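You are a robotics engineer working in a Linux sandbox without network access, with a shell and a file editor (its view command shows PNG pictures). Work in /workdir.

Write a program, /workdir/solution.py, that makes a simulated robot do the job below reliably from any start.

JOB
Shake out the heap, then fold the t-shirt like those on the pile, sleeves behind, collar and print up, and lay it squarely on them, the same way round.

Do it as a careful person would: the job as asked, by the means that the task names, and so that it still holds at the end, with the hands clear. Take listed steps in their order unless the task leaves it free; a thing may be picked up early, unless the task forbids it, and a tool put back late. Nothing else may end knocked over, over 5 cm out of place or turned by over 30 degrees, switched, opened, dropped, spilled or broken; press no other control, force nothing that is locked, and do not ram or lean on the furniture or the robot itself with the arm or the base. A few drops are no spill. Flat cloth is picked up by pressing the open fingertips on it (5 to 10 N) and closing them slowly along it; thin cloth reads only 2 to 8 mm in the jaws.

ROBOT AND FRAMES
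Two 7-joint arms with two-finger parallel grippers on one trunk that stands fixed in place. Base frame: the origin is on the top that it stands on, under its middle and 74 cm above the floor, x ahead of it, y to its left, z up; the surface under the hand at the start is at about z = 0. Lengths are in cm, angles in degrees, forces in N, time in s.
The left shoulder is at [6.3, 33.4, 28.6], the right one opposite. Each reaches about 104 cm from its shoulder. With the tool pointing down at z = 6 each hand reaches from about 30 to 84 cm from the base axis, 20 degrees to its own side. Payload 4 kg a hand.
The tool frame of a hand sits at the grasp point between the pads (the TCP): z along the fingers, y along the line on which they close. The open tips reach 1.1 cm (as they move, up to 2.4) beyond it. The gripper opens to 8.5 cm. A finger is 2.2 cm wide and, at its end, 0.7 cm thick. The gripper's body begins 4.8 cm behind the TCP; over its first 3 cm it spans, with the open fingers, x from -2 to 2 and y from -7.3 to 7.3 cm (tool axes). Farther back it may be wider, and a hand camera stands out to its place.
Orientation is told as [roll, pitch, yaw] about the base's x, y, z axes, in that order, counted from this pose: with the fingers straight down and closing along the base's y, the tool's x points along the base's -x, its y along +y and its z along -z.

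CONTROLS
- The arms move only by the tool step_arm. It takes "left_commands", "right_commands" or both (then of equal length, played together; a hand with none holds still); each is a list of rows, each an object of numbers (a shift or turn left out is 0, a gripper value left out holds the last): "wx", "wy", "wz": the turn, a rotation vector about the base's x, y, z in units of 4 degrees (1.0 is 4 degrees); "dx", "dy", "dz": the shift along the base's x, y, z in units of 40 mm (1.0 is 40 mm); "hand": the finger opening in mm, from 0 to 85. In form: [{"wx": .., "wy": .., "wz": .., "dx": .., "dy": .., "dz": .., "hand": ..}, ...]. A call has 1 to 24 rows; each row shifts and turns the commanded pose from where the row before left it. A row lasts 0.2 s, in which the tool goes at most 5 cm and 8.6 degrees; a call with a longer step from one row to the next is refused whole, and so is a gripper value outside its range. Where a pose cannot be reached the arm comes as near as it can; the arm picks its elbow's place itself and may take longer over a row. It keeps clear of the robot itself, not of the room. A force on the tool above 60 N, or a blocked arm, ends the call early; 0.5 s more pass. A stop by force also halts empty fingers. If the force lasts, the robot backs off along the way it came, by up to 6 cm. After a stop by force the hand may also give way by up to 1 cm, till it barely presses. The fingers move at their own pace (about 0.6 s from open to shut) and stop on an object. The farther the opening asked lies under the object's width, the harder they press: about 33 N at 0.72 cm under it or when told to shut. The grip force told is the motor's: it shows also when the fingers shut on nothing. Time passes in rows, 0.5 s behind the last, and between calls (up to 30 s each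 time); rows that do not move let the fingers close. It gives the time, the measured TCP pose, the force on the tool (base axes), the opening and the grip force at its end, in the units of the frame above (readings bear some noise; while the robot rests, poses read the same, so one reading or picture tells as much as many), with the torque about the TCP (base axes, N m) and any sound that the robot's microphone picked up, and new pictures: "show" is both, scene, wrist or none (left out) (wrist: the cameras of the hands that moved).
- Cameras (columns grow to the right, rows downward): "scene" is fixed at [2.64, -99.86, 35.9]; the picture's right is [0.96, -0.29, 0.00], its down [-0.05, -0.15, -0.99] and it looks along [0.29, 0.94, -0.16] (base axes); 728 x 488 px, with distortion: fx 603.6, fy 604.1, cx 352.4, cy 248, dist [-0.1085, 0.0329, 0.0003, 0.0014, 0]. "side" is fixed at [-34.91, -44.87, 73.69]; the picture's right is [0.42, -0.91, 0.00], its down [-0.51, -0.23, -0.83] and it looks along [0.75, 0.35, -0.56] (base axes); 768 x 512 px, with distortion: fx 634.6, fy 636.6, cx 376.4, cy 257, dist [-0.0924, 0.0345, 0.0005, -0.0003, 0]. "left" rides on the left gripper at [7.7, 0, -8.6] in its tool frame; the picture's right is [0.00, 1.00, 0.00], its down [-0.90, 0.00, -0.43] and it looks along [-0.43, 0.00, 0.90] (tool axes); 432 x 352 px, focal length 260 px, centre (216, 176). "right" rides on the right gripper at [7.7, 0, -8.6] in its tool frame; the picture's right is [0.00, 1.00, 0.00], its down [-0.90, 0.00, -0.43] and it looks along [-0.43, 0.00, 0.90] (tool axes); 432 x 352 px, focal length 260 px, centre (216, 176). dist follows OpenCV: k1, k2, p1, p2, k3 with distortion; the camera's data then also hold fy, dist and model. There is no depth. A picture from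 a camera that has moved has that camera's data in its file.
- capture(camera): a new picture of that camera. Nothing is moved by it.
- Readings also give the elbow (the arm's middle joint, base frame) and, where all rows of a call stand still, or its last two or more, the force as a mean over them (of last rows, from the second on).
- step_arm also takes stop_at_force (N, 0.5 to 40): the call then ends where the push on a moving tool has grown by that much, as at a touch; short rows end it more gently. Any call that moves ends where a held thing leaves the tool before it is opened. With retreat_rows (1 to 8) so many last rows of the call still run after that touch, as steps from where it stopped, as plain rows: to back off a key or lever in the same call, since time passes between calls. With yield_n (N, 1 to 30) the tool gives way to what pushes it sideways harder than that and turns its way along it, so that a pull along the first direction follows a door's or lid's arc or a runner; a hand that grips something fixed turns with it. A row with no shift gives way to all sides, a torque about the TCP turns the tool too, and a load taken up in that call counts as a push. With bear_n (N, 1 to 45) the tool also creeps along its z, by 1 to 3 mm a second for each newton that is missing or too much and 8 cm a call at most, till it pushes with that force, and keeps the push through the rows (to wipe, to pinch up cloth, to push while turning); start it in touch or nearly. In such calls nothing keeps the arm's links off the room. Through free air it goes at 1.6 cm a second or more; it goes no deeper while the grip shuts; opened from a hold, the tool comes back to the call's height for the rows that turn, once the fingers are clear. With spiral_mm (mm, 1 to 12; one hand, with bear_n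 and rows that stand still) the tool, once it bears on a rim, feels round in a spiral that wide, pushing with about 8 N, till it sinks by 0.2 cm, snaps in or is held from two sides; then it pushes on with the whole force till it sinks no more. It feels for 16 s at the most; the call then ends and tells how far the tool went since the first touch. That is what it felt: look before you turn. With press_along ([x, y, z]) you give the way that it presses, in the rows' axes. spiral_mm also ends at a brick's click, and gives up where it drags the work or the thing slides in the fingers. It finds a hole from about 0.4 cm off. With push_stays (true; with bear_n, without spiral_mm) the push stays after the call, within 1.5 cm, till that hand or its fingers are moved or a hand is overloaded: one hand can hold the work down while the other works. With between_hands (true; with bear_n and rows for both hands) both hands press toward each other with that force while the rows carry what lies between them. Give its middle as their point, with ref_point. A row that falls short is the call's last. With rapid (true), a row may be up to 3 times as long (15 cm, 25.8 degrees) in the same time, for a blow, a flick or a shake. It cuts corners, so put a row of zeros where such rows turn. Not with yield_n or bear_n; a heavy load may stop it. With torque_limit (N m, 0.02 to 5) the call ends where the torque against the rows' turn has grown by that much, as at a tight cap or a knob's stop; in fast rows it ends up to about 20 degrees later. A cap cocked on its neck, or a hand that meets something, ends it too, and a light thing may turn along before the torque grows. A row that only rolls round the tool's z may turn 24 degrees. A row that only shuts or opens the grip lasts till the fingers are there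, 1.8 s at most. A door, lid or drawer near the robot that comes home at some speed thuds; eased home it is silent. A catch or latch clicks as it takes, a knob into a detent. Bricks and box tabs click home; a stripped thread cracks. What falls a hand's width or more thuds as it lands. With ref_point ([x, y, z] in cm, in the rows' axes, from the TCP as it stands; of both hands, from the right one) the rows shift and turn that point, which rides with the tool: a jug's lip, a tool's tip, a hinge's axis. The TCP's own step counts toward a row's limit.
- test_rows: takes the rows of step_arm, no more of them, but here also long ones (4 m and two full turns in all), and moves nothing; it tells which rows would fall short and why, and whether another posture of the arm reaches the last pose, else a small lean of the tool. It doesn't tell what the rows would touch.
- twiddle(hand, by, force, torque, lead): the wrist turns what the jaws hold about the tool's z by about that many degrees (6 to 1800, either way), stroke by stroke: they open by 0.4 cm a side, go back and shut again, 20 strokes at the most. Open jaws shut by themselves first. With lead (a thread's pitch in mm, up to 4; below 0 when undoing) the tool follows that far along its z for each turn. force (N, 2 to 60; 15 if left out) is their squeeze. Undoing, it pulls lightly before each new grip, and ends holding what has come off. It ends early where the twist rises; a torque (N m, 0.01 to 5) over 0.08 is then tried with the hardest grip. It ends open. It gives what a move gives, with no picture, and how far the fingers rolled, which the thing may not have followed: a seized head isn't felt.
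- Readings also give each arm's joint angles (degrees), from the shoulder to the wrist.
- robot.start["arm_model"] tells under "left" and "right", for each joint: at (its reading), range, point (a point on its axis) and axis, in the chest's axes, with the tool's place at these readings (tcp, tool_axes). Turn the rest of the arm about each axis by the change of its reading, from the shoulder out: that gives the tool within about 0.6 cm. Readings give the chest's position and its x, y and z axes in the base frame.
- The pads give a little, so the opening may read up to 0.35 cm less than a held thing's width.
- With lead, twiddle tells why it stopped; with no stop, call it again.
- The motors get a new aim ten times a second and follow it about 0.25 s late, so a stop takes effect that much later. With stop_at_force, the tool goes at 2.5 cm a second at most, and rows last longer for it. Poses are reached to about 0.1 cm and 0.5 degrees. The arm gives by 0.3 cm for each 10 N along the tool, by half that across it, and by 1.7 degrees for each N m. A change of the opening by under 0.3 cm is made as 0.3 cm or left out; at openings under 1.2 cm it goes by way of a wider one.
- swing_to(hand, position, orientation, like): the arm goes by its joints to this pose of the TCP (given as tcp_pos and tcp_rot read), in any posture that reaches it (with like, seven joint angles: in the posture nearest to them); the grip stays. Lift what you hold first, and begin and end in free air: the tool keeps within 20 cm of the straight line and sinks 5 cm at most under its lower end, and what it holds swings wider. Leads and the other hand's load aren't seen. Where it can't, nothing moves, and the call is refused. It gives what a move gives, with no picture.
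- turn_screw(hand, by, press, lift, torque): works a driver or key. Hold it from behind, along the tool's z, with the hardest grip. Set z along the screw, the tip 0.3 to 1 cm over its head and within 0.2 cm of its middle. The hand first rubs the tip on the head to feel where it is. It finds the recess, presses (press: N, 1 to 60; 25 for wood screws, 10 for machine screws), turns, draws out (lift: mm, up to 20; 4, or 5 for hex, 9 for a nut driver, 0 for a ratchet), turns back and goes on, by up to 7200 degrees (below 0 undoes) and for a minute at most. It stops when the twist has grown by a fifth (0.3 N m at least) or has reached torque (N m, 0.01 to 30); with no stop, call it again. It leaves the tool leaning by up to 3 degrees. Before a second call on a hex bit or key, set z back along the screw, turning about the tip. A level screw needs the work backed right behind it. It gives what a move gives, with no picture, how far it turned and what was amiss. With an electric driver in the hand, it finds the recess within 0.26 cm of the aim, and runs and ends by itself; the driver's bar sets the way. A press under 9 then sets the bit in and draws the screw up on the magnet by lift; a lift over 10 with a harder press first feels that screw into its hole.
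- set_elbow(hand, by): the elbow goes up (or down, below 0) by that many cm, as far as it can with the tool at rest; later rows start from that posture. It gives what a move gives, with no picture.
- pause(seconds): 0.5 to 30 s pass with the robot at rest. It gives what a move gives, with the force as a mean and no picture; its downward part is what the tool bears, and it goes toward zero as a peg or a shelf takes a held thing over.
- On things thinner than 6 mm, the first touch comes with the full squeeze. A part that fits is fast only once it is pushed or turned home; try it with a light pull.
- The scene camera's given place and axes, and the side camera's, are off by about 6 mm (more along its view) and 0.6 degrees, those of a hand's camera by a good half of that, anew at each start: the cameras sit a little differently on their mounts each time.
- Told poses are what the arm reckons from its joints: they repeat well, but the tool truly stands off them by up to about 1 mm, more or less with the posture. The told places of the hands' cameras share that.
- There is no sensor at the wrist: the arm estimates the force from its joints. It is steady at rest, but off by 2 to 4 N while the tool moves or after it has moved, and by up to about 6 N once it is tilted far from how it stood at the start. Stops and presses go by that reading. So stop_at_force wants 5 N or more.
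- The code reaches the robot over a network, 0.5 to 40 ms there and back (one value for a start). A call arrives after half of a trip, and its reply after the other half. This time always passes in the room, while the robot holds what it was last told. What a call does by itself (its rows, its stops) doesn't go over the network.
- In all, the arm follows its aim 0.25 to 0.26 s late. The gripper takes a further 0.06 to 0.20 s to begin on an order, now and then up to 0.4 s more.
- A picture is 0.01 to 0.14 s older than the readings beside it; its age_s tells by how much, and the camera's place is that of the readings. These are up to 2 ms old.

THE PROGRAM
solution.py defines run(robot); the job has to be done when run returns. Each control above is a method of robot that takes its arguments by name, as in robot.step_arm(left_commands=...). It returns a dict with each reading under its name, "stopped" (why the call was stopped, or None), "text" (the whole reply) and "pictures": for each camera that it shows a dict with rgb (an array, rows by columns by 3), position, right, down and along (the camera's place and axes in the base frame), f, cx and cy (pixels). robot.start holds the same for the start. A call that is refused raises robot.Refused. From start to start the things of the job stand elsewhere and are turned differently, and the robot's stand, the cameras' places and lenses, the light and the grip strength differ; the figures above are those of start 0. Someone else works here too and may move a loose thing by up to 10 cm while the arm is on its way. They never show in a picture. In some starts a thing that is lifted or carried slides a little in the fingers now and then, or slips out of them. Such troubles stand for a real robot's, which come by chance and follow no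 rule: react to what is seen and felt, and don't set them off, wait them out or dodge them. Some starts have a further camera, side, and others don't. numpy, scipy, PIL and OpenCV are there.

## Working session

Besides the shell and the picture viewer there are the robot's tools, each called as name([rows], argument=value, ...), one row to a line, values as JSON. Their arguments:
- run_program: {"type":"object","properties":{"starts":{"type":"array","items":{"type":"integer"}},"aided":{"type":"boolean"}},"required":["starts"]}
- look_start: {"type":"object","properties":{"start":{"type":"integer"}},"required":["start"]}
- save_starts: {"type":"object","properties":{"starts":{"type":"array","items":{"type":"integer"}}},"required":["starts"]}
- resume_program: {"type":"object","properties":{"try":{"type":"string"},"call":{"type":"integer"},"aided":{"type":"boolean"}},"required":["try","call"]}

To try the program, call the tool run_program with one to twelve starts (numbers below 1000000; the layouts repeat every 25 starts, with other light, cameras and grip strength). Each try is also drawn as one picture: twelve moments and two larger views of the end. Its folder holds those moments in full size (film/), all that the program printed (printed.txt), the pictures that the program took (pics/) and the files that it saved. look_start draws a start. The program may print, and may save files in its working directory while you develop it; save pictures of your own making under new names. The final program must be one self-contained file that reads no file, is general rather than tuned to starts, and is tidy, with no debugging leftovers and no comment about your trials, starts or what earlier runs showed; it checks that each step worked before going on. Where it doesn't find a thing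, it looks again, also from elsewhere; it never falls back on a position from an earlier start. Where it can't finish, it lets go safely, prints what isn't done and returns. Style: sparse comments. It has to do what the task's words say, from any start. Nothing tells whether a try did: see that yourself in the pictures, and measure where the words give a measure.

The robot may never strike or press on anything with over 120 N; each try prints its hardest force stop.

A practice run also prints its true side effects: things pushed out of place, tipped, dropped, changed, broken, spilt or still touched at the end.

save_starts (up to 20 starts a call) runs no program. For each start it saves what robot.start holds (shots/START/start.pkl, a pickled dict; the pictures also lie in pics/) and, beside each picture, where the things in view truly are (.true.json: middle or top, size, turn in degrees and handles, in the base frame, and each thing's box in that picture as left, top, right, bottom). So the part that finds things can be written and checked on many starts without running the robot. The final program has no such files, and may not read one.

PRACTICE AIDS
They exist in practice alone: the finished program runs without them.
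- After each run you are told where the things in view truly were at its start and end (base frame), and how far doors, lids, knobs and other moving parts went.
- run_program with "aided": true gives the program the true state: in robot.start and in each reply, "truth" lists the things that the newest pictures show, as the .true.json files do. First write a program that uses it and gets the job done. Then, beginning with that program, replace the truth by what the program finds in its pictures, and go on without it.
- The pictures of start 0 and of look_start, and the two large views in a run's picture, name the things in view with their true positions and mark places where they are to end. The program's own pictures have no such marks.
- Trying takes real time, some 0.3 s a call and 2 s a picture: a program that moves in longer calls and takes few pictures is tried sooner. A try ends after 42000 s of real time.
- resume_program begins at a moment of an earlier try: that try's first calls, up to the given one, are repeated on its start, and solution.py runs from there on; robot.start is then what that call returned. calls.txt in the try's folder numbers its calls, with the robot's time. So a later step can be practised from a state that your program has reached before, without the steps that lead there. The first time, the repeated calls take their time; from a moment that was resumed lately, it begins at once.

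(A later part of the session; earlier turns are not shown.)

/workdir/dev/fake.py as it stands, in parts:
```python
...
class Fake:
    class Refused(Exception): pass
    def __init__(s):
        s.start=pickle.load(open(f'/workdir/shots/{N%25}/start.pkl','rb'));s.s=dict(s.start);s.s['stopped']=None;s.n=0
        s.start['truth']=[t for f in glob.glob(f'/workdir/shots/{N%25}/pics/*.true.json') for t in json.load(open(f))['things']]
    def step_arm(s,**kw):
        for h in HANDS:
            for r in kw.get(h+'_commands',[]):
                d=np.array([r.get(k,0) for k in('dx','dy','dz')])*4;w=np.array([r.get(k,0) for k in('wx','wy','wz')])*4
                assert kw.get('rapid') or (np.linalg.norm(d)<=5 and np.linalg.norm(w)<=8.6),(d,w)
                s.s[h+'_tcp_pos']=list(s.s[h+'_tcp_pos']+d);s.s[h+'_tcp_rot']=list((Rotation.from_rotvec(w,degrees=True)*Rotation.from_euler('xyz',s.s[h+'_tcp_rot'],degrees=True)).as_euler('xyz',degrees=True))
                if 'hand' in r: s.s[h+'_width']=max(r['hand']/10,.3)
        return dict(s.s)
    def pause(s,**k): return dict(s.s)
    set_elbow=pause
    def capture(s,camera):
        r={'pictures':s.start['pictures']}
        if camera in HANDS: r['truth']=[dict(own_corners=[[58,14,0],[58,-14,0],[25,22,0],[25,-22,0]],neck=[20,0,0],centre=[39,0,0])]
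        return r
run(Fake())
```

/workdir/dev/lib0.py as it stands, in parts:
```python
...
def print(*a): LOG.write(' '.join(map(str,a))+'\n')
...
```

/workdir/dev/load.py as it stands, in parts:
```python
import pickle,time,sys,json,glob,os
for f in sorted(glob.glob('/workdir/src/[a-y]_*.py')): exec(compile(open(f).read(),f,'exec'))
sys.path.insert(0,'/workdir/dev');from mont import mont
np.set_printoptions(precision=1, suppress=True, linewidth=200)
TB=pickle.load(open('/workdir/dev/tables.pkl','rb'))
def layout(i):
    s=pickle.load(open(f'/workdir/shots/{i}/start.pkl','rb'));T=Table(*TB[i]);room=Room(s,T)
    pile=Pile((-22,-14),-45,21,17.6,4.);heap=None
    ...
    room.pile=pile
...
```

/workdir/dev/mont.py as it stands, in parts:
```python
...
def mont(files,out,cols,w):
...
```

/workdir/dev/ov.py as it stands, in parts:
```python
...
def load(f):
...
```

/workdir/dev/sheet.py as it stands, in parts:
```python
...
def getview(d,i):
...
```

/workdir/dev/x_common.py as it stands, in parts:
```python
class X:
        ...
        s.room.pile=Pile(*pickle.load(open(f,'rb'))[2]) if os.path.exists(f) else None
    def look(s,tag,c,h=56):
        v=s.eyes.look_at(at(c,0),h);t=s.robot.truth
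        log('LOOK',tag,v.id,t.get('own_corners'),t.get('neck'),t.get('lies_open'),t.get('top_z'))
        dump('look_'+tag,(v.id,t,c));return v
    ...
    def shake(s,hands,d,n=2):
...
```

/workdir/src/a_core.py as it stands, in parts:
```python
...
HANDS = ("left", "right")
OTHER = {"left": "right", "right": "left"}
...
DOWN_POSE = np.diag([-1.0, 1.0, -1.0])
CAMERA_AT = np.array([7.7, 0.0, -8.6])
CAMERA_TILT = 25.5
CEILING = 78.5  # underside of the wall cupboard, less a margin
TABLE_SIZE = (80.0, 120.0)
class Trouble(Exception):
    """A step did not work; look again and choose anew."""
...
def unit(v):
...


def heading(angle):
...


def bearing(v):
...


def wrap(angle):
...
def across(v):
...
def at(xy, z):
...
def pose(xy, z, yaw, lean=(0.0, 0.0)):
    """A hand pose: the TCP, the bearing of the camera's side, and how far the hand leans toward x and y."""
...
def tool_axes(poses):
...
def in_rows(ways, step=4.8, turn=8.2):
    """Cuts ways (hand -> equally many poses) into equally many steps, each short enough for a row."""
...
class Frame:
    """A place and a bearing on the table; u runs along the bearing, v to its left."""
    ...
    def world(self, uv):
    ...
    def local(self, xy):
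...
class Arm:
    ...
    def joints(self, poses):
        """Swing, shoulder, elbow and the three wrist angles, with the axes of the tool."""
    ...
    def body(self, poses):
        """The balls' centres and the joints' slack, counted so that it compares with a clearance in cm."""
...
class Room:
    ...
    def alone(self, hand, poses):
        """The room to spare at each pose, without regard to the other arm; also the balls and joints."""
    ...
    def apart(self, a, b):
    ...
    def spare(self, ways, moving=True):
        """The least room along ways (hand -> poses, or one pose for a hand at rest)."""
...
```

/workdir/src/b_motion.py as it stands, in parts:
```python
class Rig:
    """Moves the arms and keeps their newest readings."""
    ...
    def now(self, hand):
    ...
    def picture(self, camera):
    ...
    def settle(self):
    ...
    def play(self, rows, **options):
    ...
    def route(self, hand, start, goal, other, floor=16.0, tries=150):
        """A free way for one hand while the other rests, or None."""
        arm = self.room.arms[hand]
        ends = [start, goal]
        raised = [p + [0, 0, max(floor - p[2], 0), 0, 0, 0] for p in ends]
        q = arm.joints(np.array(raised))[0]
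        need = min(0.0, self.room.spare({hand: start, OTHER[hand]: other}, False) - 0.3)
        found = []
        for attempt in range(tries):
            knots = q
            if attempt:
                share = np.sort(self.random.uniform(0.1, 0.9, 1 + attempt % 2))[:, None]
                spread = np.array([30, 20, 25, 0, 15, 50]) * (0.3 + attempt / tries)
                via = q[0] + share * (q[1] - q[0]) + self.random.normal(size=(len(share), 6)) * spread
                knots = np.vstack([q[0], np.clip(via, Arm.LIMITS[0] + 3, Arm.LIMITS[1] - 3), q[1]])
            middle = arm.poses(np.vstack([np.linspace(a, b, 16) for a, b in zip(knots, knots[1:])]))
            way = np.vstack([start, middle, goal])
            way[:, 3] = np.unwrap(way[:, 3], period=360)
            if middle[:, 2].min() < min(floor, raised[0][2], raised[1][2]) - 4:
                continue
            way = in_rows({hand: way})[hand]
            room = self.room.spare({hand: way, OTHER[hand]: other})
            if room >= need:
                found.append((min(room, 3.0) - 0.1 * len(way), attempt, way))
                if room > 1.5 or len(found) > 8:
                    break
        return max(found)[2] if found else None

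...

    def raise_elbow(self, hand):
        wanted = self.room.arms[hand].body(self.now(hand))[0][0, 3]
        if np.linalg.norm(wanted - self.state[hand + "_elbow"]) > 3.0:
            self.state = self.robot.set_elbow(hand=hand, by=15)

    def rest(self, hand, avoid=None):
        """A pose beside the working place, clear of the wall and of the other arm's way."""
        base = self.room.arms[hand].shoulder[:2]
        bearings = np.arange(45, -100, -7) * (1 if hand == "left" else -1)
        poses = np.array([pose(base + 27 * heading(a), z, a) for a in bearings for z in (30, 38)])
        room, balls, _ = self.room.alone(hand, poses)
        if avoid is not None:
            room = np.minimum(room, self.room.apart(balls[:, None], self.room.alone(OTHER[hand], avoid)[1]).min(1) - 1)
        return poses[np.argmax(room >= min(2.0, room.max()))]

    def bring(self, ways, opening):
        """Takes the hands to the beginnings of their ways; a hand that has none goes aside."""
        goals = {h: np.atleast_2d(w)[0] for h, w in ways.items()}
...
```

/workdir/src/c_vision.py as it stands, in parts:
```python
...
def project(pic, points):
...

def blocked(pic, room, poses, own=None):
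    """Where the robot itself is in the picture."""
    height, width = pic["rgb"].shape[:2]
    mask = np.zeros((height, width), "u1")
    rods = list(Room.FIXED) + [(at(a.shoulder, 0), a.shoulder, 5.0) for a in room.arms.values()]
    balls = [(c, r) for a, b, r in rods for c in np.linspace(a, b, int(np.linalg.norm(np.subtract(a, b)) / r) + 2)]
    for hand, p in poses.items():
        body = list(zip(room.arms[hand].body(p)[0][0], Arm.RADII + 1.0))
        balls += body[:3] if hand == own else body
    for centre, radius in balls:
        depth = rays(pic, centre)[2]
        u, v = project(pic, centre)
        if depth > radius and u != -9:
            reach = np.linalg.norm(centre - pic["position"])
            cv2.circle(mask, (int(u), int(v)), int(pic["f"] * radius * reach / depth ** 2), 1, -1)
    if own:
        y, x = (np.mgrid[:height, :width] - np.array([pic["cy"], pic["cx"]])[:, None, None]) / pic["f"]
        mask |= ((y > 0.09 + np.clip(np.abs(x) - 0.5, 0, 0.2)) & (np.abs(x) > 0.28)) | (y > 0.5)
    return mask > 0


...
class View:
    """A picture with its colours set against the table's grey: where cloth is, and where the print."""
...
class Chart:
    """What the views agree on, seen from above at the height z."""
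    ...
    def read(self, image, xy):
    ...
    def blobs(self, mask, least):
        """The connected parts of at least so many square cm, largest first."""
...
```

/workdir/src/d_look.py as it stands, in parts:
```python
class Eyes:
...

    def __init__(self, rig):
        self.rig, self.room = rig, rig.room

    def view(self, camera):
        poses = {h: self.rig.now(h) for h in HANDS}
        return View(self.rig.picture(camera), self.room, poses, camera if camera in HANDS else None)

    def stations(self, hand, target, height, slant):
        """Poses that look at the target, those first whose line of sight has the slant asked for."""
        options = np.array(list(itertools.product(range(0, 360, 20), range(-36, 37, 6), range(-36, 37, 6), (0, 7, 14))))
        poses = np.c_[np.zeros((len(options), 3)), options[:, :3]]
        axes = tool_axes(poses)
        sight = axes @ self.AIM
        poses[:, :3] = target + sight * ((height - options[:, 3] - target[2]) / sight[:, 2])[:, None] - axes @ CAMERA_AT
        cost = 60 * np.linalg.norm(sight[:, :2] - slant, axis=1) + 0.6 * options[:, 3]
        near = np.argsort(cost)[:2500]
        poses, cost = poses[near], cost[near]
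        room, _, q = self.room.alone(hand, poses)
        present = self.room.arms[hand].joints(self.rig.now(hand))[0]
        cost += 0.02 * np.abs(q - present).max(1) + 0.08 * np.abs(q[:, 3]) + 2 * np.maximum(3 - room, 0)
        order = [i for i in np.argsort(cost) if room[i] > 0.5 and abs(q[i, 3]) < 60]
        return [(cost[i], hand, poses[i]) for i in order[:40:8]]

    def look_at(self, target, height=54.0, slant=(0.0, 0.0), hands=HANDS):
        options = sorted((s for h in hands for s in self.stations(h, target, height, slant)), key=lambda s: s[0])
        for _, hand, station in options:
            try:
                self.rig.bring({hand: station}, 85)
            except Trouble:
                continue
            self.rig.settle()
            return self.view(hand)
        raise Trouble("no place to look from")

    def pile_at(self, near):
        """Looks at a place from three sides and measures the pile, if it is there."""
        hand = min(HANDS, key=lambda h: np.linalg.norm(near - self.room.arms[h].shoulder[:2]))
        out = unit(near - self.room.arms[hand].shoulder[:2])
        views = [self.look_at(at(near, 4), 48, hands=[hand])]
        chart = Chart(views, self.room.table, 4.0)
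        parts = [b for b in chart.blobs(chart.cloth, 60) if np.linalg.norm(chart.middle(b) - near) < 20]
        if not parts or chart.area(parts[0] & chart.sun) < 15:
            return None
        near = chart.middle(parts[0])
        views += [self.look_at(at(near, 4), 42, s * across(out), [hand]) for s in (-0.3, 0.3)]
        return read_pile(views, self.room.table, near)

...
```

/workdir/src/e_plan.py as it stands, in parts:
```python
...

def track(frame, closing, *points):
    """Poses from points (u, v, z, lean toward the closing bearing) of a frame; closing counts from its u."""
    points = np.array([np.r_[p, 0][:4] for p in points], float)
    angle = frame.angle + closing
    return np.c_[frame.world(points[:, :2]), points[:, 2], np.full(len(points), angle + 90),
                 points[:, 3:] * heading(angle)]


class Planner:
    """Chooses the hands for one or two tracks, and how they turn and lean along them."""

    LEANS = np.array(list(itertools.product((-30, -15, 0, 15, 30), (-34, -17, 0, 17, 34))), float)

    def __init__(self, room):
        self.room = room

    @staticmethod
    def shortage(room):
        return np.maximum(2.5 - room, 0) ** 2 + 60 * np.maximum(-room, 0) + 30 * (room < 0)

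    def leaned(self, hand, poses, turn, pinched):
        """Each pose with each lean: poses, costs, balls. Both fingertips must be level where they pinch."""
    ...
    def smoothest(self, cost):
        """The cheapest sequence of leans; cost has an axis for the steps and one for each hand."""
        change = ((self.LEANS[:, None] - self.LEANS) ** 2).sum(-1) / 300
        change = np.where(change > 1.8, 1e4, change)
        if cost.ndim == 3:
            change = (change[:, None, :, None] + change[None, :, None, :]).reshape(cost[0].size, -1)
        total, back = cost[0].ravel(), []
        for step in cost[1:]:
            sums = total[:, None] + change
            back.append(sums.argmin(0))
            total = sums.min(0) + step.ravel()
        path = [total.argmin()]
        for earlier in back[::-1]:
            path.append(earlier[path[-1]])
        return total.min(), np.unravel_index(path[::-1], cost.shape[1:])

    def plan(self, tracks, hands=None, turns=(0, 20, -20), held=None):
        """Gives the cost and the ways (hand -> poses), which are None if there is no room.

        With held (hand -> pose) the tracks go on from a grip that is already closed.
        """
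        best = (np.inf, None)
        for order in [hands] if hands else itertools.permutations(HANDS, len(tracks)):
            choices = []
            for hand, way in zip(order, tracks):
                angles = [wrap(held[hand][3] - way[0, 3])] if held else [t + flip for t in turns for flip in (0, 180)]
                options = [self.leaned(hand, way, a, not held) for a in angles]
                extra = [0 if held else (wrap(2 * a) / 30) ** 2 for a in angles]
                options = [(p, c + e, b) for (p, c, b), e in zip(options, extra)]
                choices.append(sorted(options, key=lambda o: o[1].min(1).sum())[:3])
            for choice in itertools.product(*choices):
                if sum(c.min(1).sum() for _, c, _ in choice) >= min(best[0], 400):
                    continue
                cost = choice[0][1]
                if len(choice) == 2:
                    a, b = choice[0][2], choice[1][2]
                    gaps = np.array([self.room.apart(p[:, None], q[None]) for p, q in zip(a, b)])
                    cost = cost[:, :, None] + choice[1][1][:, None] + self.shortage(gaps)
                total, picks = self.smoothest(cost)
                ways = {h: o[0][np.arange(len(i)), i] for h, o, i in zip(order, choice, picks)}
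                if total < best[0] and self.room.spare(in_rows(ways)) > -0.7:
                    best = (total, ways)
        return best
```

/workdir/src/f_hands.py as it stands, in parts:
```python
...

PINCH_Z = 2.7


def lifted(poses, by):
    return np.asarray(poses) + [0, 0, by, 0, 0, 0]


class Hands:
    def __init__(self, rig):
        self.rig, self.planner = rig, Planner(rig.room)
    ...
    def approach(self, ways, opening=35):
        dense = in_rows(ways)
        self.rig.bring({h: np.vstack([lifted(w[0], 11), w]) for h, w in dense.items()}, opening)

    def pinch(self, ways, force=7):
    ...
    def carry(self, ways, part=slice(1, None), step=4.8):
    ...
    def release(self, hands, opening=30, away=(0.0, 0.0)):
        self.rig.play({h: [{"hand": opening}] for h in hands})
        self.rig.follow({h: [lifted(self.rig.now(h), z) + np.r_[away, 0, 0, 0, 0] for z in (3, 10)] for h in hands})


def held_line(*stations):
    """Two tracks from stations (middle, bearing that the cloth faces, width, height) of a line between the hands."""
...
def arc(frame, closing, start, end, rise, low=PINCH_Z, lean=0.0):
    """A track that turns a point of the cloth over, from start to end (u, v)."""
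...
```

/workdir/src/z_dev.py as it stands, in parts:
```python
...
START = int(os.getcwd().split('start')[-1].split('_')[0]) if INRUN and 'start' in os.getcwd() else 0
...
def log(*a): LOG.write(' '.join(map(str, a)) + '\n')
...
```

View /workdir/dev/a.png

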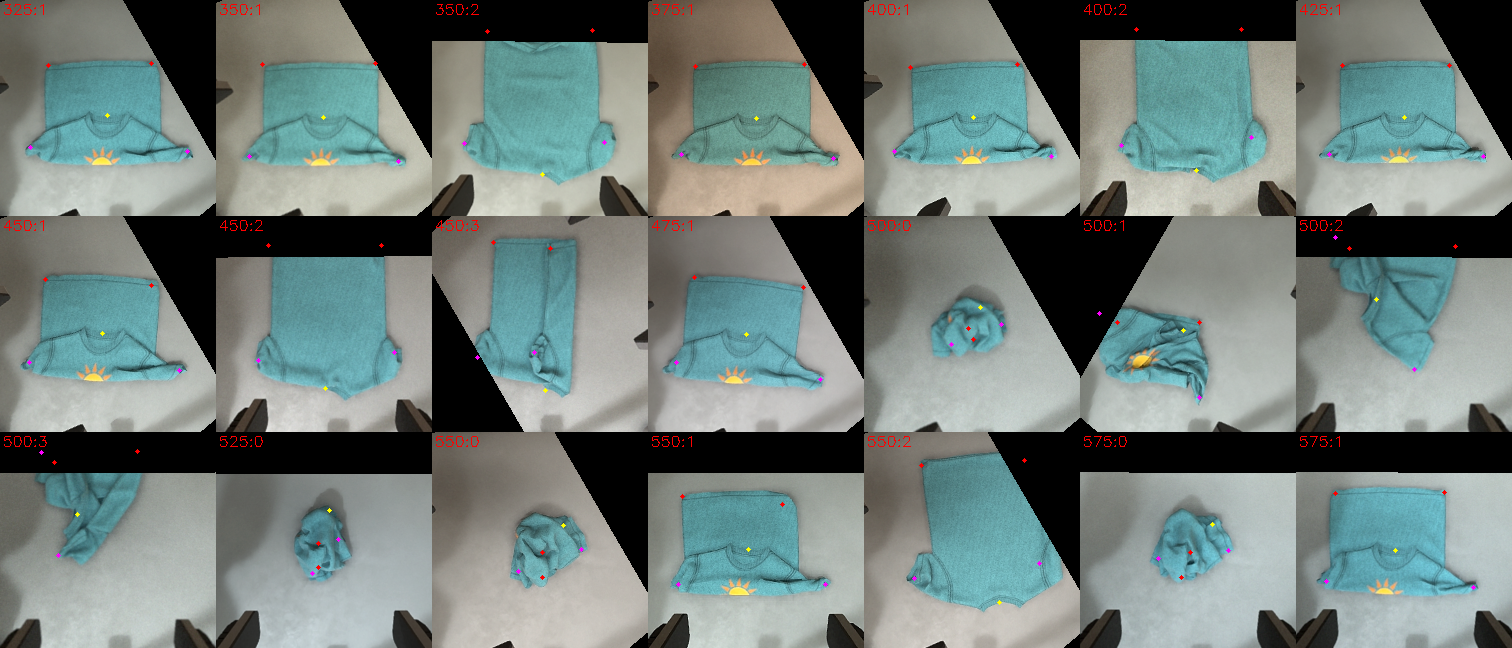

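```bash
cd /workdir && python3 dev/sheet.py 11 2,3 28 8 3 350,400,450,550 && cut -c1-260 runs/011_start300/log.txt | head -9; sed -n 19,30p runs/011_start350/log.txt | cut -c1-240
```

```text
#1 [3s t=3.9] step_arm/15 approach>bring>travel  r [31.1, -24.0, 17.8] F[-1.1, -1.1, 0.8] w3.57/0.1 q[148, -20, 134, 119, 4, 60, 44]
#2 [5s t=7.4] step_arm/15 approach>bring>travel  r [29.1, -21.1, 13.7] F[0.0, -0.9, 1.1] w3.57/0.1 q[151, -17, 138, 133, -5, 39, -67]
#3 [7s t=9.0] set_elbow/0 bring>travel>raise_elbow  r [29.1, -21.1, 13.7] F[0.4, -0.2, 1.1] w3.57/0.2 q[171, -14, 164, 133, -16, 41, -54]
#4 [10s t=14.1] step_arm/19 approach>bring>travel  l [18.6, -3.7, 13.7] F[0.2, 0.1, 0.1] w3.48/0.0 q[72, 24, 2, 112, -1, 44, -10]
#5 [17s t=15.2] step_arm/3 _run_code>run>pinch  l [18.5, -3.6, 2.8] F[-0.7, -0.3, 3.4] w3.48/0.8 q[72, 37, 2, 118, -2, 25, -10] | r [29.1, -21.0, 2.9] F[0.1, 0.1, 7.3] w3.6/0.7 q[168, -36, 157, 139, -1, 14, -66]
#6 [151s t=21.1] step_arm/3 _run_code>run>pinch  l [18.4, -3.7, 2.9] F[-0.7, -0.3, 7.4] w0.6/4.6 q[72, 37, 1, 118, -2, 24, -10] | r [29.2, -21.1, 3.0] F[1.7, 0.6, 6.9] w0.39/29.7 q[169, -35, 157, 139, -1, 14, -66]
#7 [213s t=24.6] step_arm/14 _run_code>run>carry  l [58.1, 20.7, 35.7] F[0.2, -1.2, -1.2] w0.36/29.9 q[19, 31, 12, 55, -6, 94, 81] | r [57.9, -20.6, 35.8] F[-1.4, -0.1, 0.0] w0.36/29.7 q[171, -36, 135, 55, 24, 97, -116]
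#8 [262s t=27.4] step_arm/10 _run_code>run>carry  l [29.3, 20.4, 6.8] F[0.8, -2.0, -1.0] w0.36/29.5 q[49, 26, 13, 133, 8, 29, 46] | r [30.5, -20.5, 8.0] F[-1.6, 0.4, 1.2] w0.36/29.8 q[175, -34, 129, 132, 50, 46, -175]
TROUBLE the right hand fell short (w)
#17 [323s t=39.6] step_arm/7 approach>bring>travel  l [51.1, 17.0, 13.6] F[0.5, -0.9, 1.2] w3.55/0.2 q[32, 34, 19, 95, -14, 53, 82]
#18 [323s t=40.4] set_elbow/0 bring>travel>raise_elbow  l [51.1, 17.0, 13.7] F[0.5, -0.9, 1.3] w3.55/0.1 q[32, 34, 19, 95, -14, 53, 82]
#19 [327s t=41.5] step_arm/3 _run_code>run>pinch  l [51.3, 17.0, 2.7] F[0.4, -0.5, 1.3] w3.55/0.1 q[29, 44, 15, 99, -16, 38, 84] | r [51.4, -14.4, 2.7] F[1.8, 0.4, 1.1] w3.52/0.1 q[36, 46, 23, 98, -25, 41, -90]
#20 [343s t=43.0] step_arm/3 _run_code>run>pinch  l [51.4, 17.0, 2.6] F[0.2, -1.2, 7.1] w0.2/22.2 q[29, 45, 14, 100, -16, 38, 84] | r [51.4, -14.3, 2.6] F[0.9, 0.9, 7.2] w0.2/22.7 q[36, 46, 22, 98, -26, 41, -90]
#21 [369s t=45.9] step_arm/11 _run_code>run>carry  l [20.9, 14.4, 41.7] F[1.1, 0.0, 0.5] w0.2/22.5 q[57, -10, 5, 96, 1, 95, 37] | r [21.0, -14.4, 41.8] F[0.7, 1.0, -0.6] w0.2/22.8 q[72, -11, 16, 96, 3, 95, -146]
#22 [384s t=48.4] step_arm/8 _run_code>run>shake  l [20.9, 14.2, 41.7] F[0.4, -0.6, -0.1] w0.2/22.6 q[58, -10, 5, 95, 1, 95, 37] | r [21.0, -14.4, 41.7] F[0.6, 0.6, -0.1] w0.2/23.2 q[72, -11, 16, 96, 3, 95, -146]
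#23 capture scene run>view>picture
#24 [405s t=52.2] step_arm/12 _run_code>run>carry  l [60.0, 14.2, 3.0] F[0.1, 0.0, 0.7] w0.2/23.3 q[28, 53, 16, 78, -17, 51, 83] | r [60.0, -14.2, 3.0] F[0.6, 0.8, 0.6] w0.2/22.9 q[33, 54, 26, 79, -26, 53, -91]
#25 [415s t=54.0] step_arm/1 _run_code>run>release  l [60.0, 14.3, 3.0] F[0.4, 0.0, 0.0] w2.99/0.0 q[28, 53, 16, 79, -17, 51, 84] | r [60.0, -14.2, 3.0] F[0.5, 0.9, 0.8] w2.99/0.1 q[33, 54, 26, 79, -26, 53, -90]
#26 [421s t=55.3] step_arm/3 _run_code>run>release  l [60.0, 14.2, 13.0] F[0.7, -0.7, 1.6] w2.99/0.1 q[29, 45, 19, 74, -15, 63, 82] | r [60.0, -14.2, 13.1] F[0.3, 0.8, 0.3] w2.99/0.0 q[34, 46, 29, 74, -22, 65, -93]
#27 [424s t=58.3] step_arm/12 look_at>bring>travel  r [33.6, -0.1, 38.9] F[0.2, 1.1, 0.3] w8.52/0.0 q[66, 10, 11, 81, 8, 82, -56]
#28 [426s t=62.2] step_arm/17 look_at>bring>travel  l [25.1, 52.2, 30.0] F[0.7, -0.5, 1.7] w8.52/0.0 q[14, -9, 52, 113, 8, 73, -10]
```

View /workdir/dev/a.png

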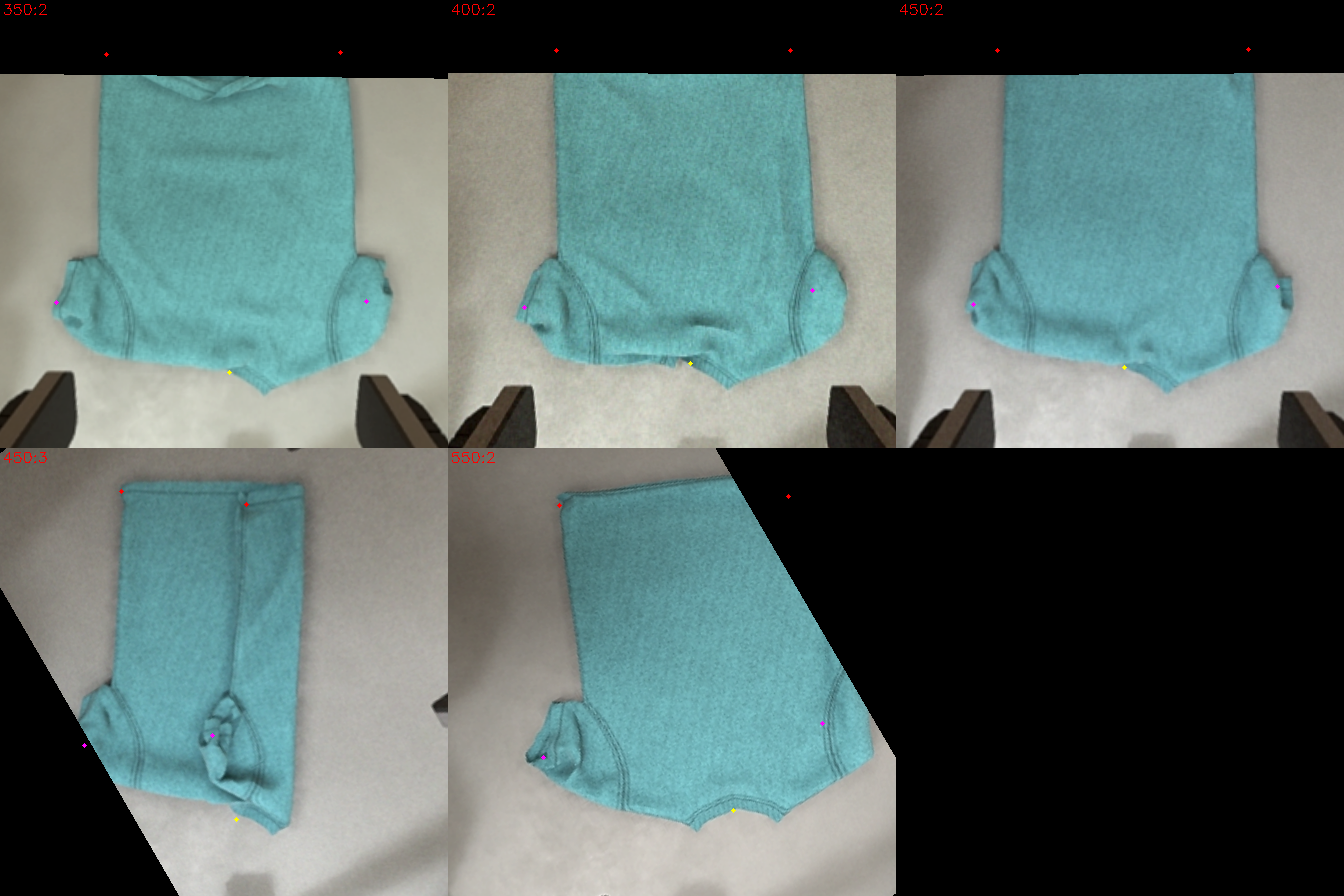

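```bash
cd /workdir && cat dev/kin0.py | sed -n 1,40p | grep -n -A12 "def up"; python3 - <<'EOF'
exec(open('dev/sheet.py').read().split("if __name__")[0])
s=pickle.load(open('shots/0/start.pkl','rb'));print([s['arm_model'][h]['range'] for h in HANDS][0])
ims=[]
for n,i in ((350,1),(400,1),(450,1),(550,2)):
    p=getview(f'runs/011_start{n}',i)[0];ims.append(p['rgb'][30:430,200:500,::-1].copy())
mont(ims,'dev/a.png',4,300)
EOF
```

```text
26:    def up(s,p,R):
27-        p=np.array(p,float);sg=1 if s.h=='right' else -1
28-        az=np.degrees(np.arctan2(p[1]-s.pt[0][1],p[0]-s.pt[0][0]))
29-        best=None
30-        for q7 in (-120,0,120):
31-            q,e=s.ik(p,R,[sg*az,30,0,90,0,60,q7],fix=2)
32-            q=(q+180)%360-180
33-            if best is None or e<best[1]: best=q,e
34-            if e<1e-3:break
35-        return best[0]
[[-175.0, 175.0], [-126.0, 126.0], [-175.0, 175.0], [2.0, 145.0], [-175.0, 175.0], [-117.0, 117.0], [-175.0, 175.0]]
```

View /workdir/dev/a.png

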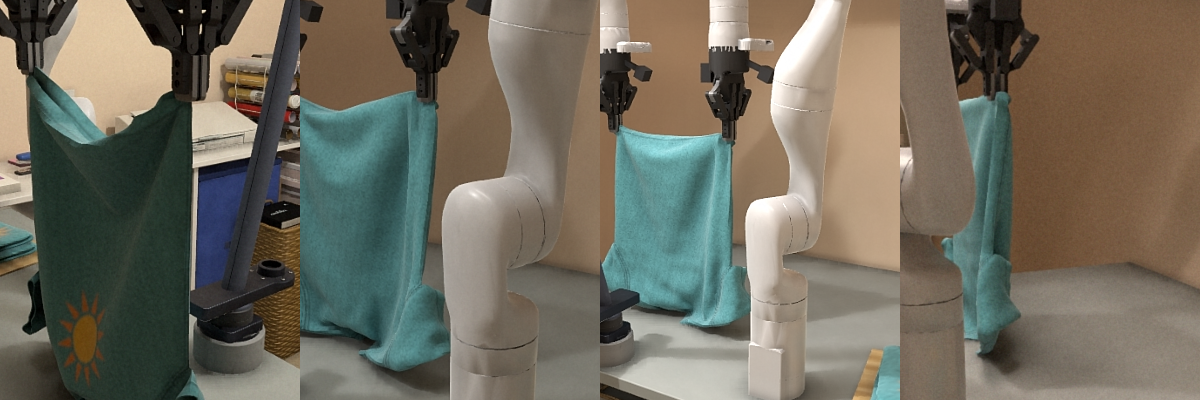

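```bash
cd /workdir && cat > dev/t.py <<'EOF'
exec(open('dev/load.py').read())
for i in range(0,25,2):
    s,room,heap=layout(i)
    class R: start=s
    rig=Rig(R,room)
    print(i,*[f"{np.round(s[h+'_joint angles']).astype(int)} {np.round(room.arms[h].joints(rig.now(h))[0][0]).astype(int)}" for h in HANDS])
EOF
python3 dev/t.py; tail -12 runs/011_start350/log.txt | cut -c1-200; tail -9 runs/011_start400/log.txt | cut -c1-200
```

```text
0 [ 35  31 -12  54   6  96 136] [-40  30  54   0  96 140] [  24   13   58   86  -11   87 -146] [-21   9  85   0  86 159]
2 [  -4   14   33   87   -8   81 -143] [  29   13   86    0   80 -151] [ 51  26   0  73   0  82 130] [  51   26   73    0   82 -129]
4 [ 48  37   3  54  -2  89 135] [-47  37  54   0  89 133] [   3    8   34   87   -4   86 -150] [-25   8  86   0  86 155]
6 [ 35  32 -12  52   6  97 135] [-41  31  52   0  97 139] [  -2   30   42   75  -20   82 -138] [-26  27  74   0  79 154]
8 [   4   10   35   99   -6   74 -147] [  26    9   98    0   73 -154] [ 50  25   0  70   0  84 129] [  51   25   70    0   84 -129]
10 [ 30  42 -13  49   9  90 140] [-35  41  50   0  89 145] [ -12   27   33   79  -14   79 -136] [-32  25  78   0  77 148]
12 [  -5   13   29   98   -7   70 -145] [  28   13   97    0   70 -152] [ 49  25   0  81   0  74 131] [  49   25   81    0   74 -131]
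14 [ 35  30  -9  56   4  95 138] [-39  29  56   0  95 141] [104 -39  69  99  36  96 144] [-10   2  98   0  80 170]
16 [ 38  33  -9  50   5  98 135] [-42  32  50   0  97 138] [ -26    2    7   93    0   85 -147] [-33   2  93   0  85 147]
18 [  -9    9   29   91   -4   81 -142] [  33    9   90    0   81 -147] [ 47  23   0  85   0  72 133] [  47   23   85    0   72 -133]
20 [ -25   24   22   76   -9   82 -133] [  39   23   75    0   81 -141] [ 49  28  -1  83   1  70 130] [  50   27   83    0   70 -130]
22 [  19   13   53   97  -10   76 -144] [  23   10   96    0   74 -157] [ 46  21   0  83   0  76 134] [  46   21   83    0   76 -134]
24 [  -3   20   34   85  -11   78 -142] [  27   18   84    0   77 -153] [ 52  27   1  74   0  79 129] [  52   27   74    0   79 -128]
local [[-18.9 -14.6]
 [-18.5  14.6]
 [ 12.6  17.3]
 [ 12.  -21.5]] [21.2  0. ]
TROUBLE no free way for the arms tion.py", line 349, in bring
    self.travel({h: g for h, g in goals.items() if h in ways or np.linalg.norm(self.now(h)[:3] - g[:3]) > 2}, opening)
    ~~~~~~~~~~~^^^^^^^^^^^^^^^^^^^^^^^^^^^^^^^^^^^^^^^^^^^^^^^^^^^^^^^^^^^^^^^^^^^^^^^^^^^^^^^^^^^^^^^^^^^^^^^^^^^^^^^
  File "solution.py", line 327, in travel
    raise Trouble("no free way for the arms")
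<run_path>.Trouble: no free way for the arms

#32 [429s t=66.2] step_arm/1 _run_module_as_main>_run_code>run  l [25.1, 52.1, 30.0] F[0.7, -0.3, 1.1] w6.04/0.0 q[14, -9, 52, 113, 8, 73, -10] | r [33.6, -0.1, 38.9] F[0.5, 0.6, 0.5] w6.0/0.0 q[66, 1
 [ 12.4 -20.3]] [20.5 -0. ]
TROUBLE no free way for the arms tion.py", line 349, in bring
    self.travel({h: g for h, g in goals.items() if h in ways or np.linalg.norm(self.now(h)[:3] - g[:3]) > 2}, opening)
    ~~~~~~~~~~~^^^^^^^^^^^^^^^^^^^^^^^^^^^^^^^^^^^^^^^^^^^^^^^^^^^^^^^^^^^^^^^^^^^^^^^^^^^^^^^^^^^^^^^^^^^^^^^^^^^^^^^
  File "solution.py", line 327, in travel
    raise Trouble("no free way for the arms")
<run_path>.Trouble: no free way for the arms

#31 [355s t=60.6] step_arm/1 _run_module_as_main>_run_code>run  l [25.1, 52.1, 30.2] F[-0.2, 0.4, -1.9] w6.05/0.0 q[17, -10, 54, 113, 9, 73, -11] | r [33.7, 0.0, 39.0] F[1.0, -1.2, 0.5] w6.05/0.1 q[64
```

```bash
cd /workdir && python3 - <<'EOF'
s=open('src/b_motion.py').read()
s=s.replace('''        need = min(0.0, self.room.spare({hand: start, OTHER[hand]: other}, False) - 0.3)
''','''        room = [self.room.spare({hand: p, OTHER[hand]: other}, False) for p in ends]
        if room[1] < -1.8:
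            return None
        need = min(0.0, min(room) - 0.4)
''')
i=s.index("    def raise_elbow");j=s.index("    def rest(")
s=s[:i]+'''    def raise_elbow(self, hand):
        """Brings the elbow back into the upright plane that the plans count on."""
        arm, here = self.room.arms[hand], self.now(hand)
        balls, _, (q,) = arm.body(here)
        off, roll = np.linalg.norm(balls[0, 3] - self.state[hand + "_elbow"]), abs(self.state[hand + "_joint angles"][2])
        if roll > 60 or (roll > 35 and abs(q[1]) > 12) or off > 8:
            side = 1 if hand == "left" else -1
            try:
                self.state = self.robot.swing_to(
                    hand=hand, position=self.state[hand + "_tcp_pos"], orientation=self.state[hand + "_tcp_rot"],
                    like=[float(a) for a in (-side * q[0], q[1], 0, q[2], side * q[3], q[4], side * q[5])])
            except self.robot.Refused:
                pass
        elif off > 4:
            self.state = self.robot.set_elbow(hand=hand, by=15)

'''+s[j:]
open('src/b_motion.py','w').write(s)
EOF
cat > dev/t.py <<'EOF'
exec(open('dev/load.py').read())
s,room,heap=layout(0)
q,png,poses,own,tb=pickle.load(open('runs/011_start350/v002.pkl','rb'))
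class R: start=s
rig=Rig(R,room);rig.now=lambda h:poses[h].copy()
H=Hands(rig);S=Frame((41.5,0),181)
t=[arc(S,-90,p,(p[0],18-p[1]),0.8*(abs(p[1])-9),3.3,0) for p in ((-18,15.1),(10.6,17.3))]
c,w=H.planner.plan(t);print(c,{h:a[[0,-1]] for h,a in w.items()},room.spare(in_rows(w)))
g={h:lifted(a[0],11) for h,a in w.items()};print(room.spare(g,False),poses)
for h in HANDS:
    print(h,room.arms[h].joints(np.array([poses[h],g[h]]))[0],[rig.route(h,poses[h],g[h],o) is not None for o in (poses[OTHER[h]],g[OTHER[h]],rig.rest(OTHER[h]))],[rig.route(h,rig.rest(h),g[h],o) is not None for o in (g[OTHER[h]],rig.rest(OTHER[h]))])
EOF
python3 dev/t.py
```

```text
1.3641130934709387 {'right': array([[ 59.8, -14.8,   2.7, 181. ,   0. ,   0. ],
       [ 59.5,  -2.6,   3.3, 181. ,   0. ,   0. ]]), 'left': array([[ 31.2, -17.5,   2.7, 181. ,   0. ,   0. ],
       [ 30.9,  -0.9,   3.3, 181. ,   0. ,   0. ]])} 1.711114816450202
-1.3983590196502647 {'left': array([25.1, 52.1, 30. , 45.1,  0.1,  0. ]), 'right': array([ 33.6,  -0.1,  38.9,  -0.6, -12.1,  -0.1])}
left [[ 44.9  -3.9 111.6   0.1  72.4  -0.2]
 [-63.5  42.9  75.    0.   62.1 115.5]] [False, True, True] [True, True]
right [[  57.3   10.5   81.   -10.2   82.    58.8]
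 [  18.7   43.3   74.2    0.    62.5 -162.3]] [True, True, True] [True, True]
```

```bash
cd /workdir && python3 - <<'EOF'
s=open('src/e_plan.py').read()
i=s.index("    def plan(self")
s=s[:i]+'''    def plan(self, tracks, hands=None, turns=(0, 20, -20), held=None):
        """Gives the cost and the ways (hand -> poses), which are None if there is no room.

        With held (hand -> pose) the tracks go on from a grip that is already closed.
        """
        best = (np.inf, None)
        tracks = [np.vstack([lifted(t[0], 0 if held else HOVER), t, lifted(t[-1], HOVER * (t[-1, 2] < 15))]) for t in tracks]
        for order in [hands] if hands else itertools.permutations(HANDS, len(tracks)):
            choices = []
            for hand, way in zip(order, tracks):
                angles = [wrap(held[hand][3] - way[0, 3])] if held else [t + flip for t in turns for flip in (0, 180)]
                options = [self.leaned(hand, way, a, not held) for a in angles]
                extra = [0 if held else (wrap(2 * a) / 30) ** 2 for a in angles]
                options = [(p, c + e, b) for (p, c, b), e in zip(options, extra)]
                choices.append(sorted(options, key=lambda o: o[1].min(1).sum())[:3])
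            for choice in itertools.product(*choices):
                if sum(c.min(1).sum() for _, c, _ in choice) >= min(best[0], 400):
                    continue
                cost = choice[0][1]
                if len(choice) == 2:
                    a, b = choice[0][2], choice[1][2]
                    gaps = np.array([self.room.apart(p[:, None], q[None]) for p, q in zip(a, b)])
                    cost = cost[:, :, None] + choice[1][1][:, None] + self.shortage(gaps)
                cost[1] += cost[0]
                cost[-2] += cost[-1]
                total, picks = self.smoothest(cost[1:-1])
                ways = {h: o[0][1 + np.arange(len(i)), i] for h, o, i in zip(order, choice, picks)}
                if total < min(best[0], 900) and self.room.spare(in_rows(ways)) > -0.7:
                    best = (total, ways)
        return best
'''
s=s.replace("(-34, -17, 0, 17, 34))","(-45, -30, -15, 0, 15, 30, 45))").replace("change > 1.8","change > 3.1").replace("/ 700","/ 900")
s=s.replace('''def track(frame''','''PINCH_Z = 2.7
HOVER = 10.0


def lifted(poses, by):
    return np.asarray(poses) + [0, 0, by, 0, 0, 0]


def track(frame''')
open('src/e_plan.py','w').write(s)
s=open('src/f_hands.py').read()
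s=s.replace('''PINCH_Z = 2.7


def lifted(poses, by):
    return np.asarray(poses) + [0, 0, by, 0, 0, 0]


''','').replace("lifted(w[0], 11)","lifted(w[0], HOVER)").replace("for z in (3, 10)","for z in (3, HOVER)")
open('src/f_hands.py','w').write(s)
s=open('src/d_look.py').read()
i=s.index("    AIM = ");j=s.index("    def pile_at")
s=s[:i]+'''    def __init__(self, rig):
        self.rig, self.room = rig, rig.room

    def view(self, camera):
        poses = {h: self.rig.now(h) for h in HANDS}
        return View(self.rig.picture(camera), self.room, poses, camera if camera in HANDS else None)

    def stations(self, hand, points, height, slant):
        """Poses that see the points, those first whose line of sight has the slant asked for."""
        leans = range(-36, 37, 6)
        options = np.array(list(itertools.product(range(0, 360, 15), leans, leans, (0, 6, 12), (-0.33, -0.22, -0.1))))
        poses = np.c_[np.zeros((len(options), 3)), options[:, :3]]
        axes, target = tool_axes(poses), (points.min(0) + points.max(0)) / 2
        sight = np.einsum("nij,nj->ni", axes, CAMERA_AXES[2] + options[:, 4:] * CAMERA_AXES[1])
        sight /= np.linalg.norm(sight, axis=1)[:, None]
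        eye = target + sight * ((height - options[:, 3] - target[2]) / np.minimum(sight[:, 2], -0.1))[:, None]
        poses[:, :3] = eye - axes @ CAMERA_AT
        x, y, z = np.einsum("kj,nij,npi->knp", CAMERA_AXES, axes, points - eye[:, None], optimize=True)
        x, y = x / z, y / z
        missed = (np.abs(x) > 0.8) | (y < -0.65) | behind_fingers(x, y)
        cost = 40 * np.linalg.norm(sight[:, :2] - slant, axis=1) + 0.3 * options[:, 3] + 45 * missed.mean(1)
        near = np.argsort(cost)[:4000]
        poses, cost = poses[near], cost[near]
        room, _, q = self.room.alone(hand, poses)
        present = self.room.arms[hand].joints(self.rig.now(hand))[0]
        cost += 0.02 * np.abs(q - present).max(1) + 0.08 * np.abs(q[:, 3]) + 2 * np.maximum(3 - room, 0)
        order = [i for i in np.argsort(cost) if room[i] > 0.5 and abs(q[i, 3]) < 60]
        return [(cost[i], hand, poses[i]) for i in order[:40:8]]

    def look_at(self, points, height=57.0, slant=(0.0, 0.0), hands=HANDS):
        options = [s for h in hands for s in self.stations(h, np.atleast_2d(points), height, slant)]
        for _, hand, station in sorted(options, key=lambda s: s[0]):
            try:
                self.rig.bring({hand: station}, 85)
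            except Trouble:
                continue
            self.rig.settle()
            return self.view(hand)
        raise Trouble("no place to look from")

'''+s[j:]
open('src/d_look.py','w').write(s)
s=open('src/a_core.py').read()
s=s.replace("CAMERA_TILT = 25.5\n","CAMERA_AXES = np.array([[0.0, 1.0, 0.0], [-0.903, 0.0, -0.43], [-0.43, 0.0, 0.903]])  # right, down, along\n")
open('src/a_core.py','w').write(s)
s=open('src/c_vision.py').read()
s=s.replace('''        mask |= ((y > 0.09 + np.clip(np.abs(x) - 0.5, 0, 0.2)) & (np.abs(x) > 0.28)) | (y > 0.5)''','''        mask |= behind_fingers(x, y)''')
s=s.replace('''def blocked(pic''','''def behind_fingers(x, y):
    return ((y > 0.09 + np.clip(np.abs(x) - 0.5, 0, 0.2)) & (np.abs(x) > 0.28)) | (y > 0.5)


def blocked(pic''')
open('src/c_vision.py','w').write(s)
s=open('dev/x_common.py').read()
s=s.replace("def look(s,tag,c,h=56):\n        v=s.eyes.look_at(at(c,0),h);","def look(s,tag,c,h=57,pts=None):\n        v=s.eyes.look_at(at(c,0) if pts is None else np.c_[pts,0*pts[:,0]],h);")
open('dev/x_common.py','w').write(s)
EOF
cat > dev/e6.py <<'EOF'
OUT=np.array([[-22,16],[-9,16],[4,21],[11,24],[18,13.5],[22,5]]);OUT=np.vstack([OUT,OUT[::-1]*[1,-1]])
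def run(robot):
    x=X(robot);H=x.hands;rig=x.rig;V=(START//25)%12
    F=Frame((39,0),180);pts=F.world(OUT*1.05)
    try:
        for h in HANDS: rig.raise_elbow(h)
        c=x.corners
        P,Q=sorted(c[2:],key=lambda p:F.local(p)[1],reverse=True)
        e=unit(P-Q)*(0,1,2)[V%3];P,Q=P-e,Q+e
        m=(P+Q)/2;a=bearing(P-Q)-90;d=np.linalg.norm(P-Q);b=a+wrap(F.angle-a);W=41-2*(V%3)*.7
        hang=F.world((-19,0))
        t=held_line((m,a,d,PINCH_Z),(m,a,d+4,14),((m+hang)/2,(a+b)/2,34,28),(hang,b,W,37),(F.world((-4,0)),b,W,21),(F.world((12,0)),b,W,3.5))
        w=H.plan(t);H.approach(w,(35,25)[V//6]);H.pinch(w);H.carry(w,slice(1,4));H.carry(w,slice(4,None));H.release(w)
        x.look('1',F.centre,pts=pts);c=x.corners
        P,Q=sorted(c[:2],key=lambda p:F.local(p)[1],reverse=True)
        e=unit(P-Q);n=-across(e);P,Q=P-e*.7+n*1.2,Q+e*.7+n*1.2
        m=(P+Q)/2;a=bearing(P-Q)-90;d=np.linalg.norm(P-Q);b=a+wrap(F.angle-a);log('hem',d)
        W=d+.3
        t=held_line((m,a,d,PINCH_Z),(m+F.u*8,b,W,16),(F.world((6,0)),b,W,34),(F.world((20,0)),b,W,47),(F.world((6,0)),b,W,35),(F.world((-7,0)),b,W,20),(F.world((-21,0)),b,W,3))
        w=H.plan(t);H.approach(w);H.pinch(w);H.carry(w,slice(1,4))
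        if V%4==1: x.shake(w,(0,0,-10))
        if V%4==3: x.shake(w,(10,0,0),3)
        x.eyes.view('scene')
        H.carry(w,slice(4,None),(4.8,3)[V//2%2]);H.release(w)
        v=x.look('2',F.centre,pts=pts);c=x.corners
        hem=c[:2].mean(0);a=bearing(x.neck-hem);S=Frame(hem+heading(a)*20.7,a);l=S.local(c);log('local',l,S.local(x.neck))
        ch=Chart([v],x.table);uv=S.local(ch.xy[ch.blobs(ch.cloth,100)[0]])
        for s in (1,-1):
            h=l[:2][np.argmax(l[:2,1]*s)]+[1.2,-s*0.9]
            k=uv[uv[:,0]>2];k=k[k[:,1]*s>(k[:,1]*s).max()-2.5];k=np.array([k[:,0].mean(),s*((k[:,1]*s).max()-2.3)])
            if abs(k[1])<15: k=np.array([10,s*19])
            log('grips',h,k)
            t=[arc(S,-90*s,p,(p[0],2*wd*s-p[1]),0.8*(abs(p[1])-wd),3.3,(0,20)[V%2]) for p,wd in ((h,8.5),(k,9))]
            w=H.plan(t);H.approach(w);H.pinch(w);H.carry(w,step=3);H.release(w)
            x.look('3' if s>0 else '4',F.centre,pts=pts)
        t=[arc(S,0,(-19.2,s*7),(17,s*7),15,4,20) for s in ((1,-1) if V%3 else (0,))]
        w=H.plan(t);H.approach(w);H.pinch(w);H.carry(w,step=3.5);H.release(w)
        v=x.look('5',S.world((10,0)),50)
        ch=Chart([v],x.table,1);uv=S.local(ch.xy[ch.blobs(ch.cloth,100)[0]]);u0=np.percentile(uv[np.abs(uv[:,1])<4,0],.5);log('edge',u0)
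        pl=x.room.pile;g=S.world((u0+(1.2,2.2)[V//2%2],np.median(uv[uv[:,0]<u0+4,1])));a=S.angle+90;b=a+wrap(pl.angle+180-S.angle)
        t=np.array([pose(g,4,a),pose(S.world((6,0)),14,a),pose(S.world((14,0)),32,a),pose((38,-35),33,(a+b)/2),pose(pl.world((15,0)),30,b),pose(pl.world((3,0)),19,b),pose(pl.world((-9,0)),8,b)])
        w=H.plan([t],turns=(0,));H.approach(w,(50,70)[V//4%2]);H.pinch(w);H.carry(w,slice(1,5));x.eyes.view('scene');H.carry(w,slice(5,None),3);H.release(w)
        x.look('6',pl.centre,45)
    except Trouble as e:
        log('TROUBLE',e,traceback.format_exc()[-400:]);rig.play({h:[{'hand':60}] for h in HANDS})
EOF
sed -i 's/    set_elbow=pause/    set_elbow=swing_to=pause/' dev/fake.py
./build.sh dev/x_common.py dev/e6.py && for n in 300 325; do python3 dev/fake.py $n 2>&1| grep -v "^#" | cut -c1-100 | tail -8; done
```

```text
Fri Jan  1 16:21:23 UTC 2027
Traceback (most recent call last):
  File "/workdir/dev/fake.py", line 24, in <module>
    run(Fake())
    ~~~^^^^^^^^
  File "solution.py", line 905, in run
    for s in (1,-1):
    
IndexError: list index out of range
Traceback (most recent call last):
  File "/workdir/dev/fake.py", line 24, in <module>
    run(Fake())
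    ~~~^^^^^^^^
  File "solution.py", line 905, in run
    for s in (1,-1):
    
IndexError: list index out of range
```

```bash
cd /workdir && python3 - <<'EOF'
s=open('dev/fake.py').read()
s=s.replace("        if camera in HANDS: r['truth']","""        if camera in HANDS:
            R=Rotation.from_euler('xyz',s.s[camera+'_tcp_rot'],degrees=True).as_matrix()@DOWN_POSE
            p=dict(position=s.s[camera+'_tcp_pos']+R@CAMERA_AT,right=R@CAMERA_AXES[0],down=R@CAMERA_AXES[1],along=R@CAMERA_AXES[2],f=260,cx=216,cy=176)
            o=np.array([[-22,16],[4,16],[4,21],[11,24],[18,13.5],[22,5]]);o=Frame((39,0),180).world(np.vstack([o,o[::-1]*[1,-1]]))
            im=np.full((352,432,3),140,'u1');u,v=project(p,np.c_[o,0*o[:,0]][None]);cv2.fillPoly(im,[np.c_[u[0],v[0]].astype('i4')],(60,140,140));p['rgb']=im;r={'pictures':{camera:p}}
        if camera in HANDS: r['truth']""")
open('dev/fake.py','w').write(s)
EOF
for n in 300 325; do python3 dev/fake.py $n 2>&1| grep -v "^#" | cut -c1-100 | tail -4; done
```

```text
LOOK 4 4 [[58, 14, 0], [58, -14, 0], [25, 22, 0], [25, -22, 0]] [20, 0, 0] None None
LOOK 5 5 [[58, 14, 0], [58, -14, 0], [25, 22, 0], [25, -22, 0]] [20, 0, 0] None None
edge -22.904986689519273
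LOOK 6 7 [[58, 14, 0], [58, -14, 0], [25, 22, 0], [25, -22, 0]] [20, 0, 0] None None
LOOK 4 4 [[58, 14, 0], [58, -14, 0], [25, 22, 0], [25, -22, 0]] [20, 0, 0] None None
LOOK 5 5 [[58, 14, 0], [58, -14, 0], [25, 22, 0], [25, -22, 0]] [20, 0, 0] None None
edge -22.904986689519273
LOOK 6 7 [[58, 14, 0], [58, -14, 0], [25, 22, 0], [25, -22, 0]] [20, 0, 0] None None
```

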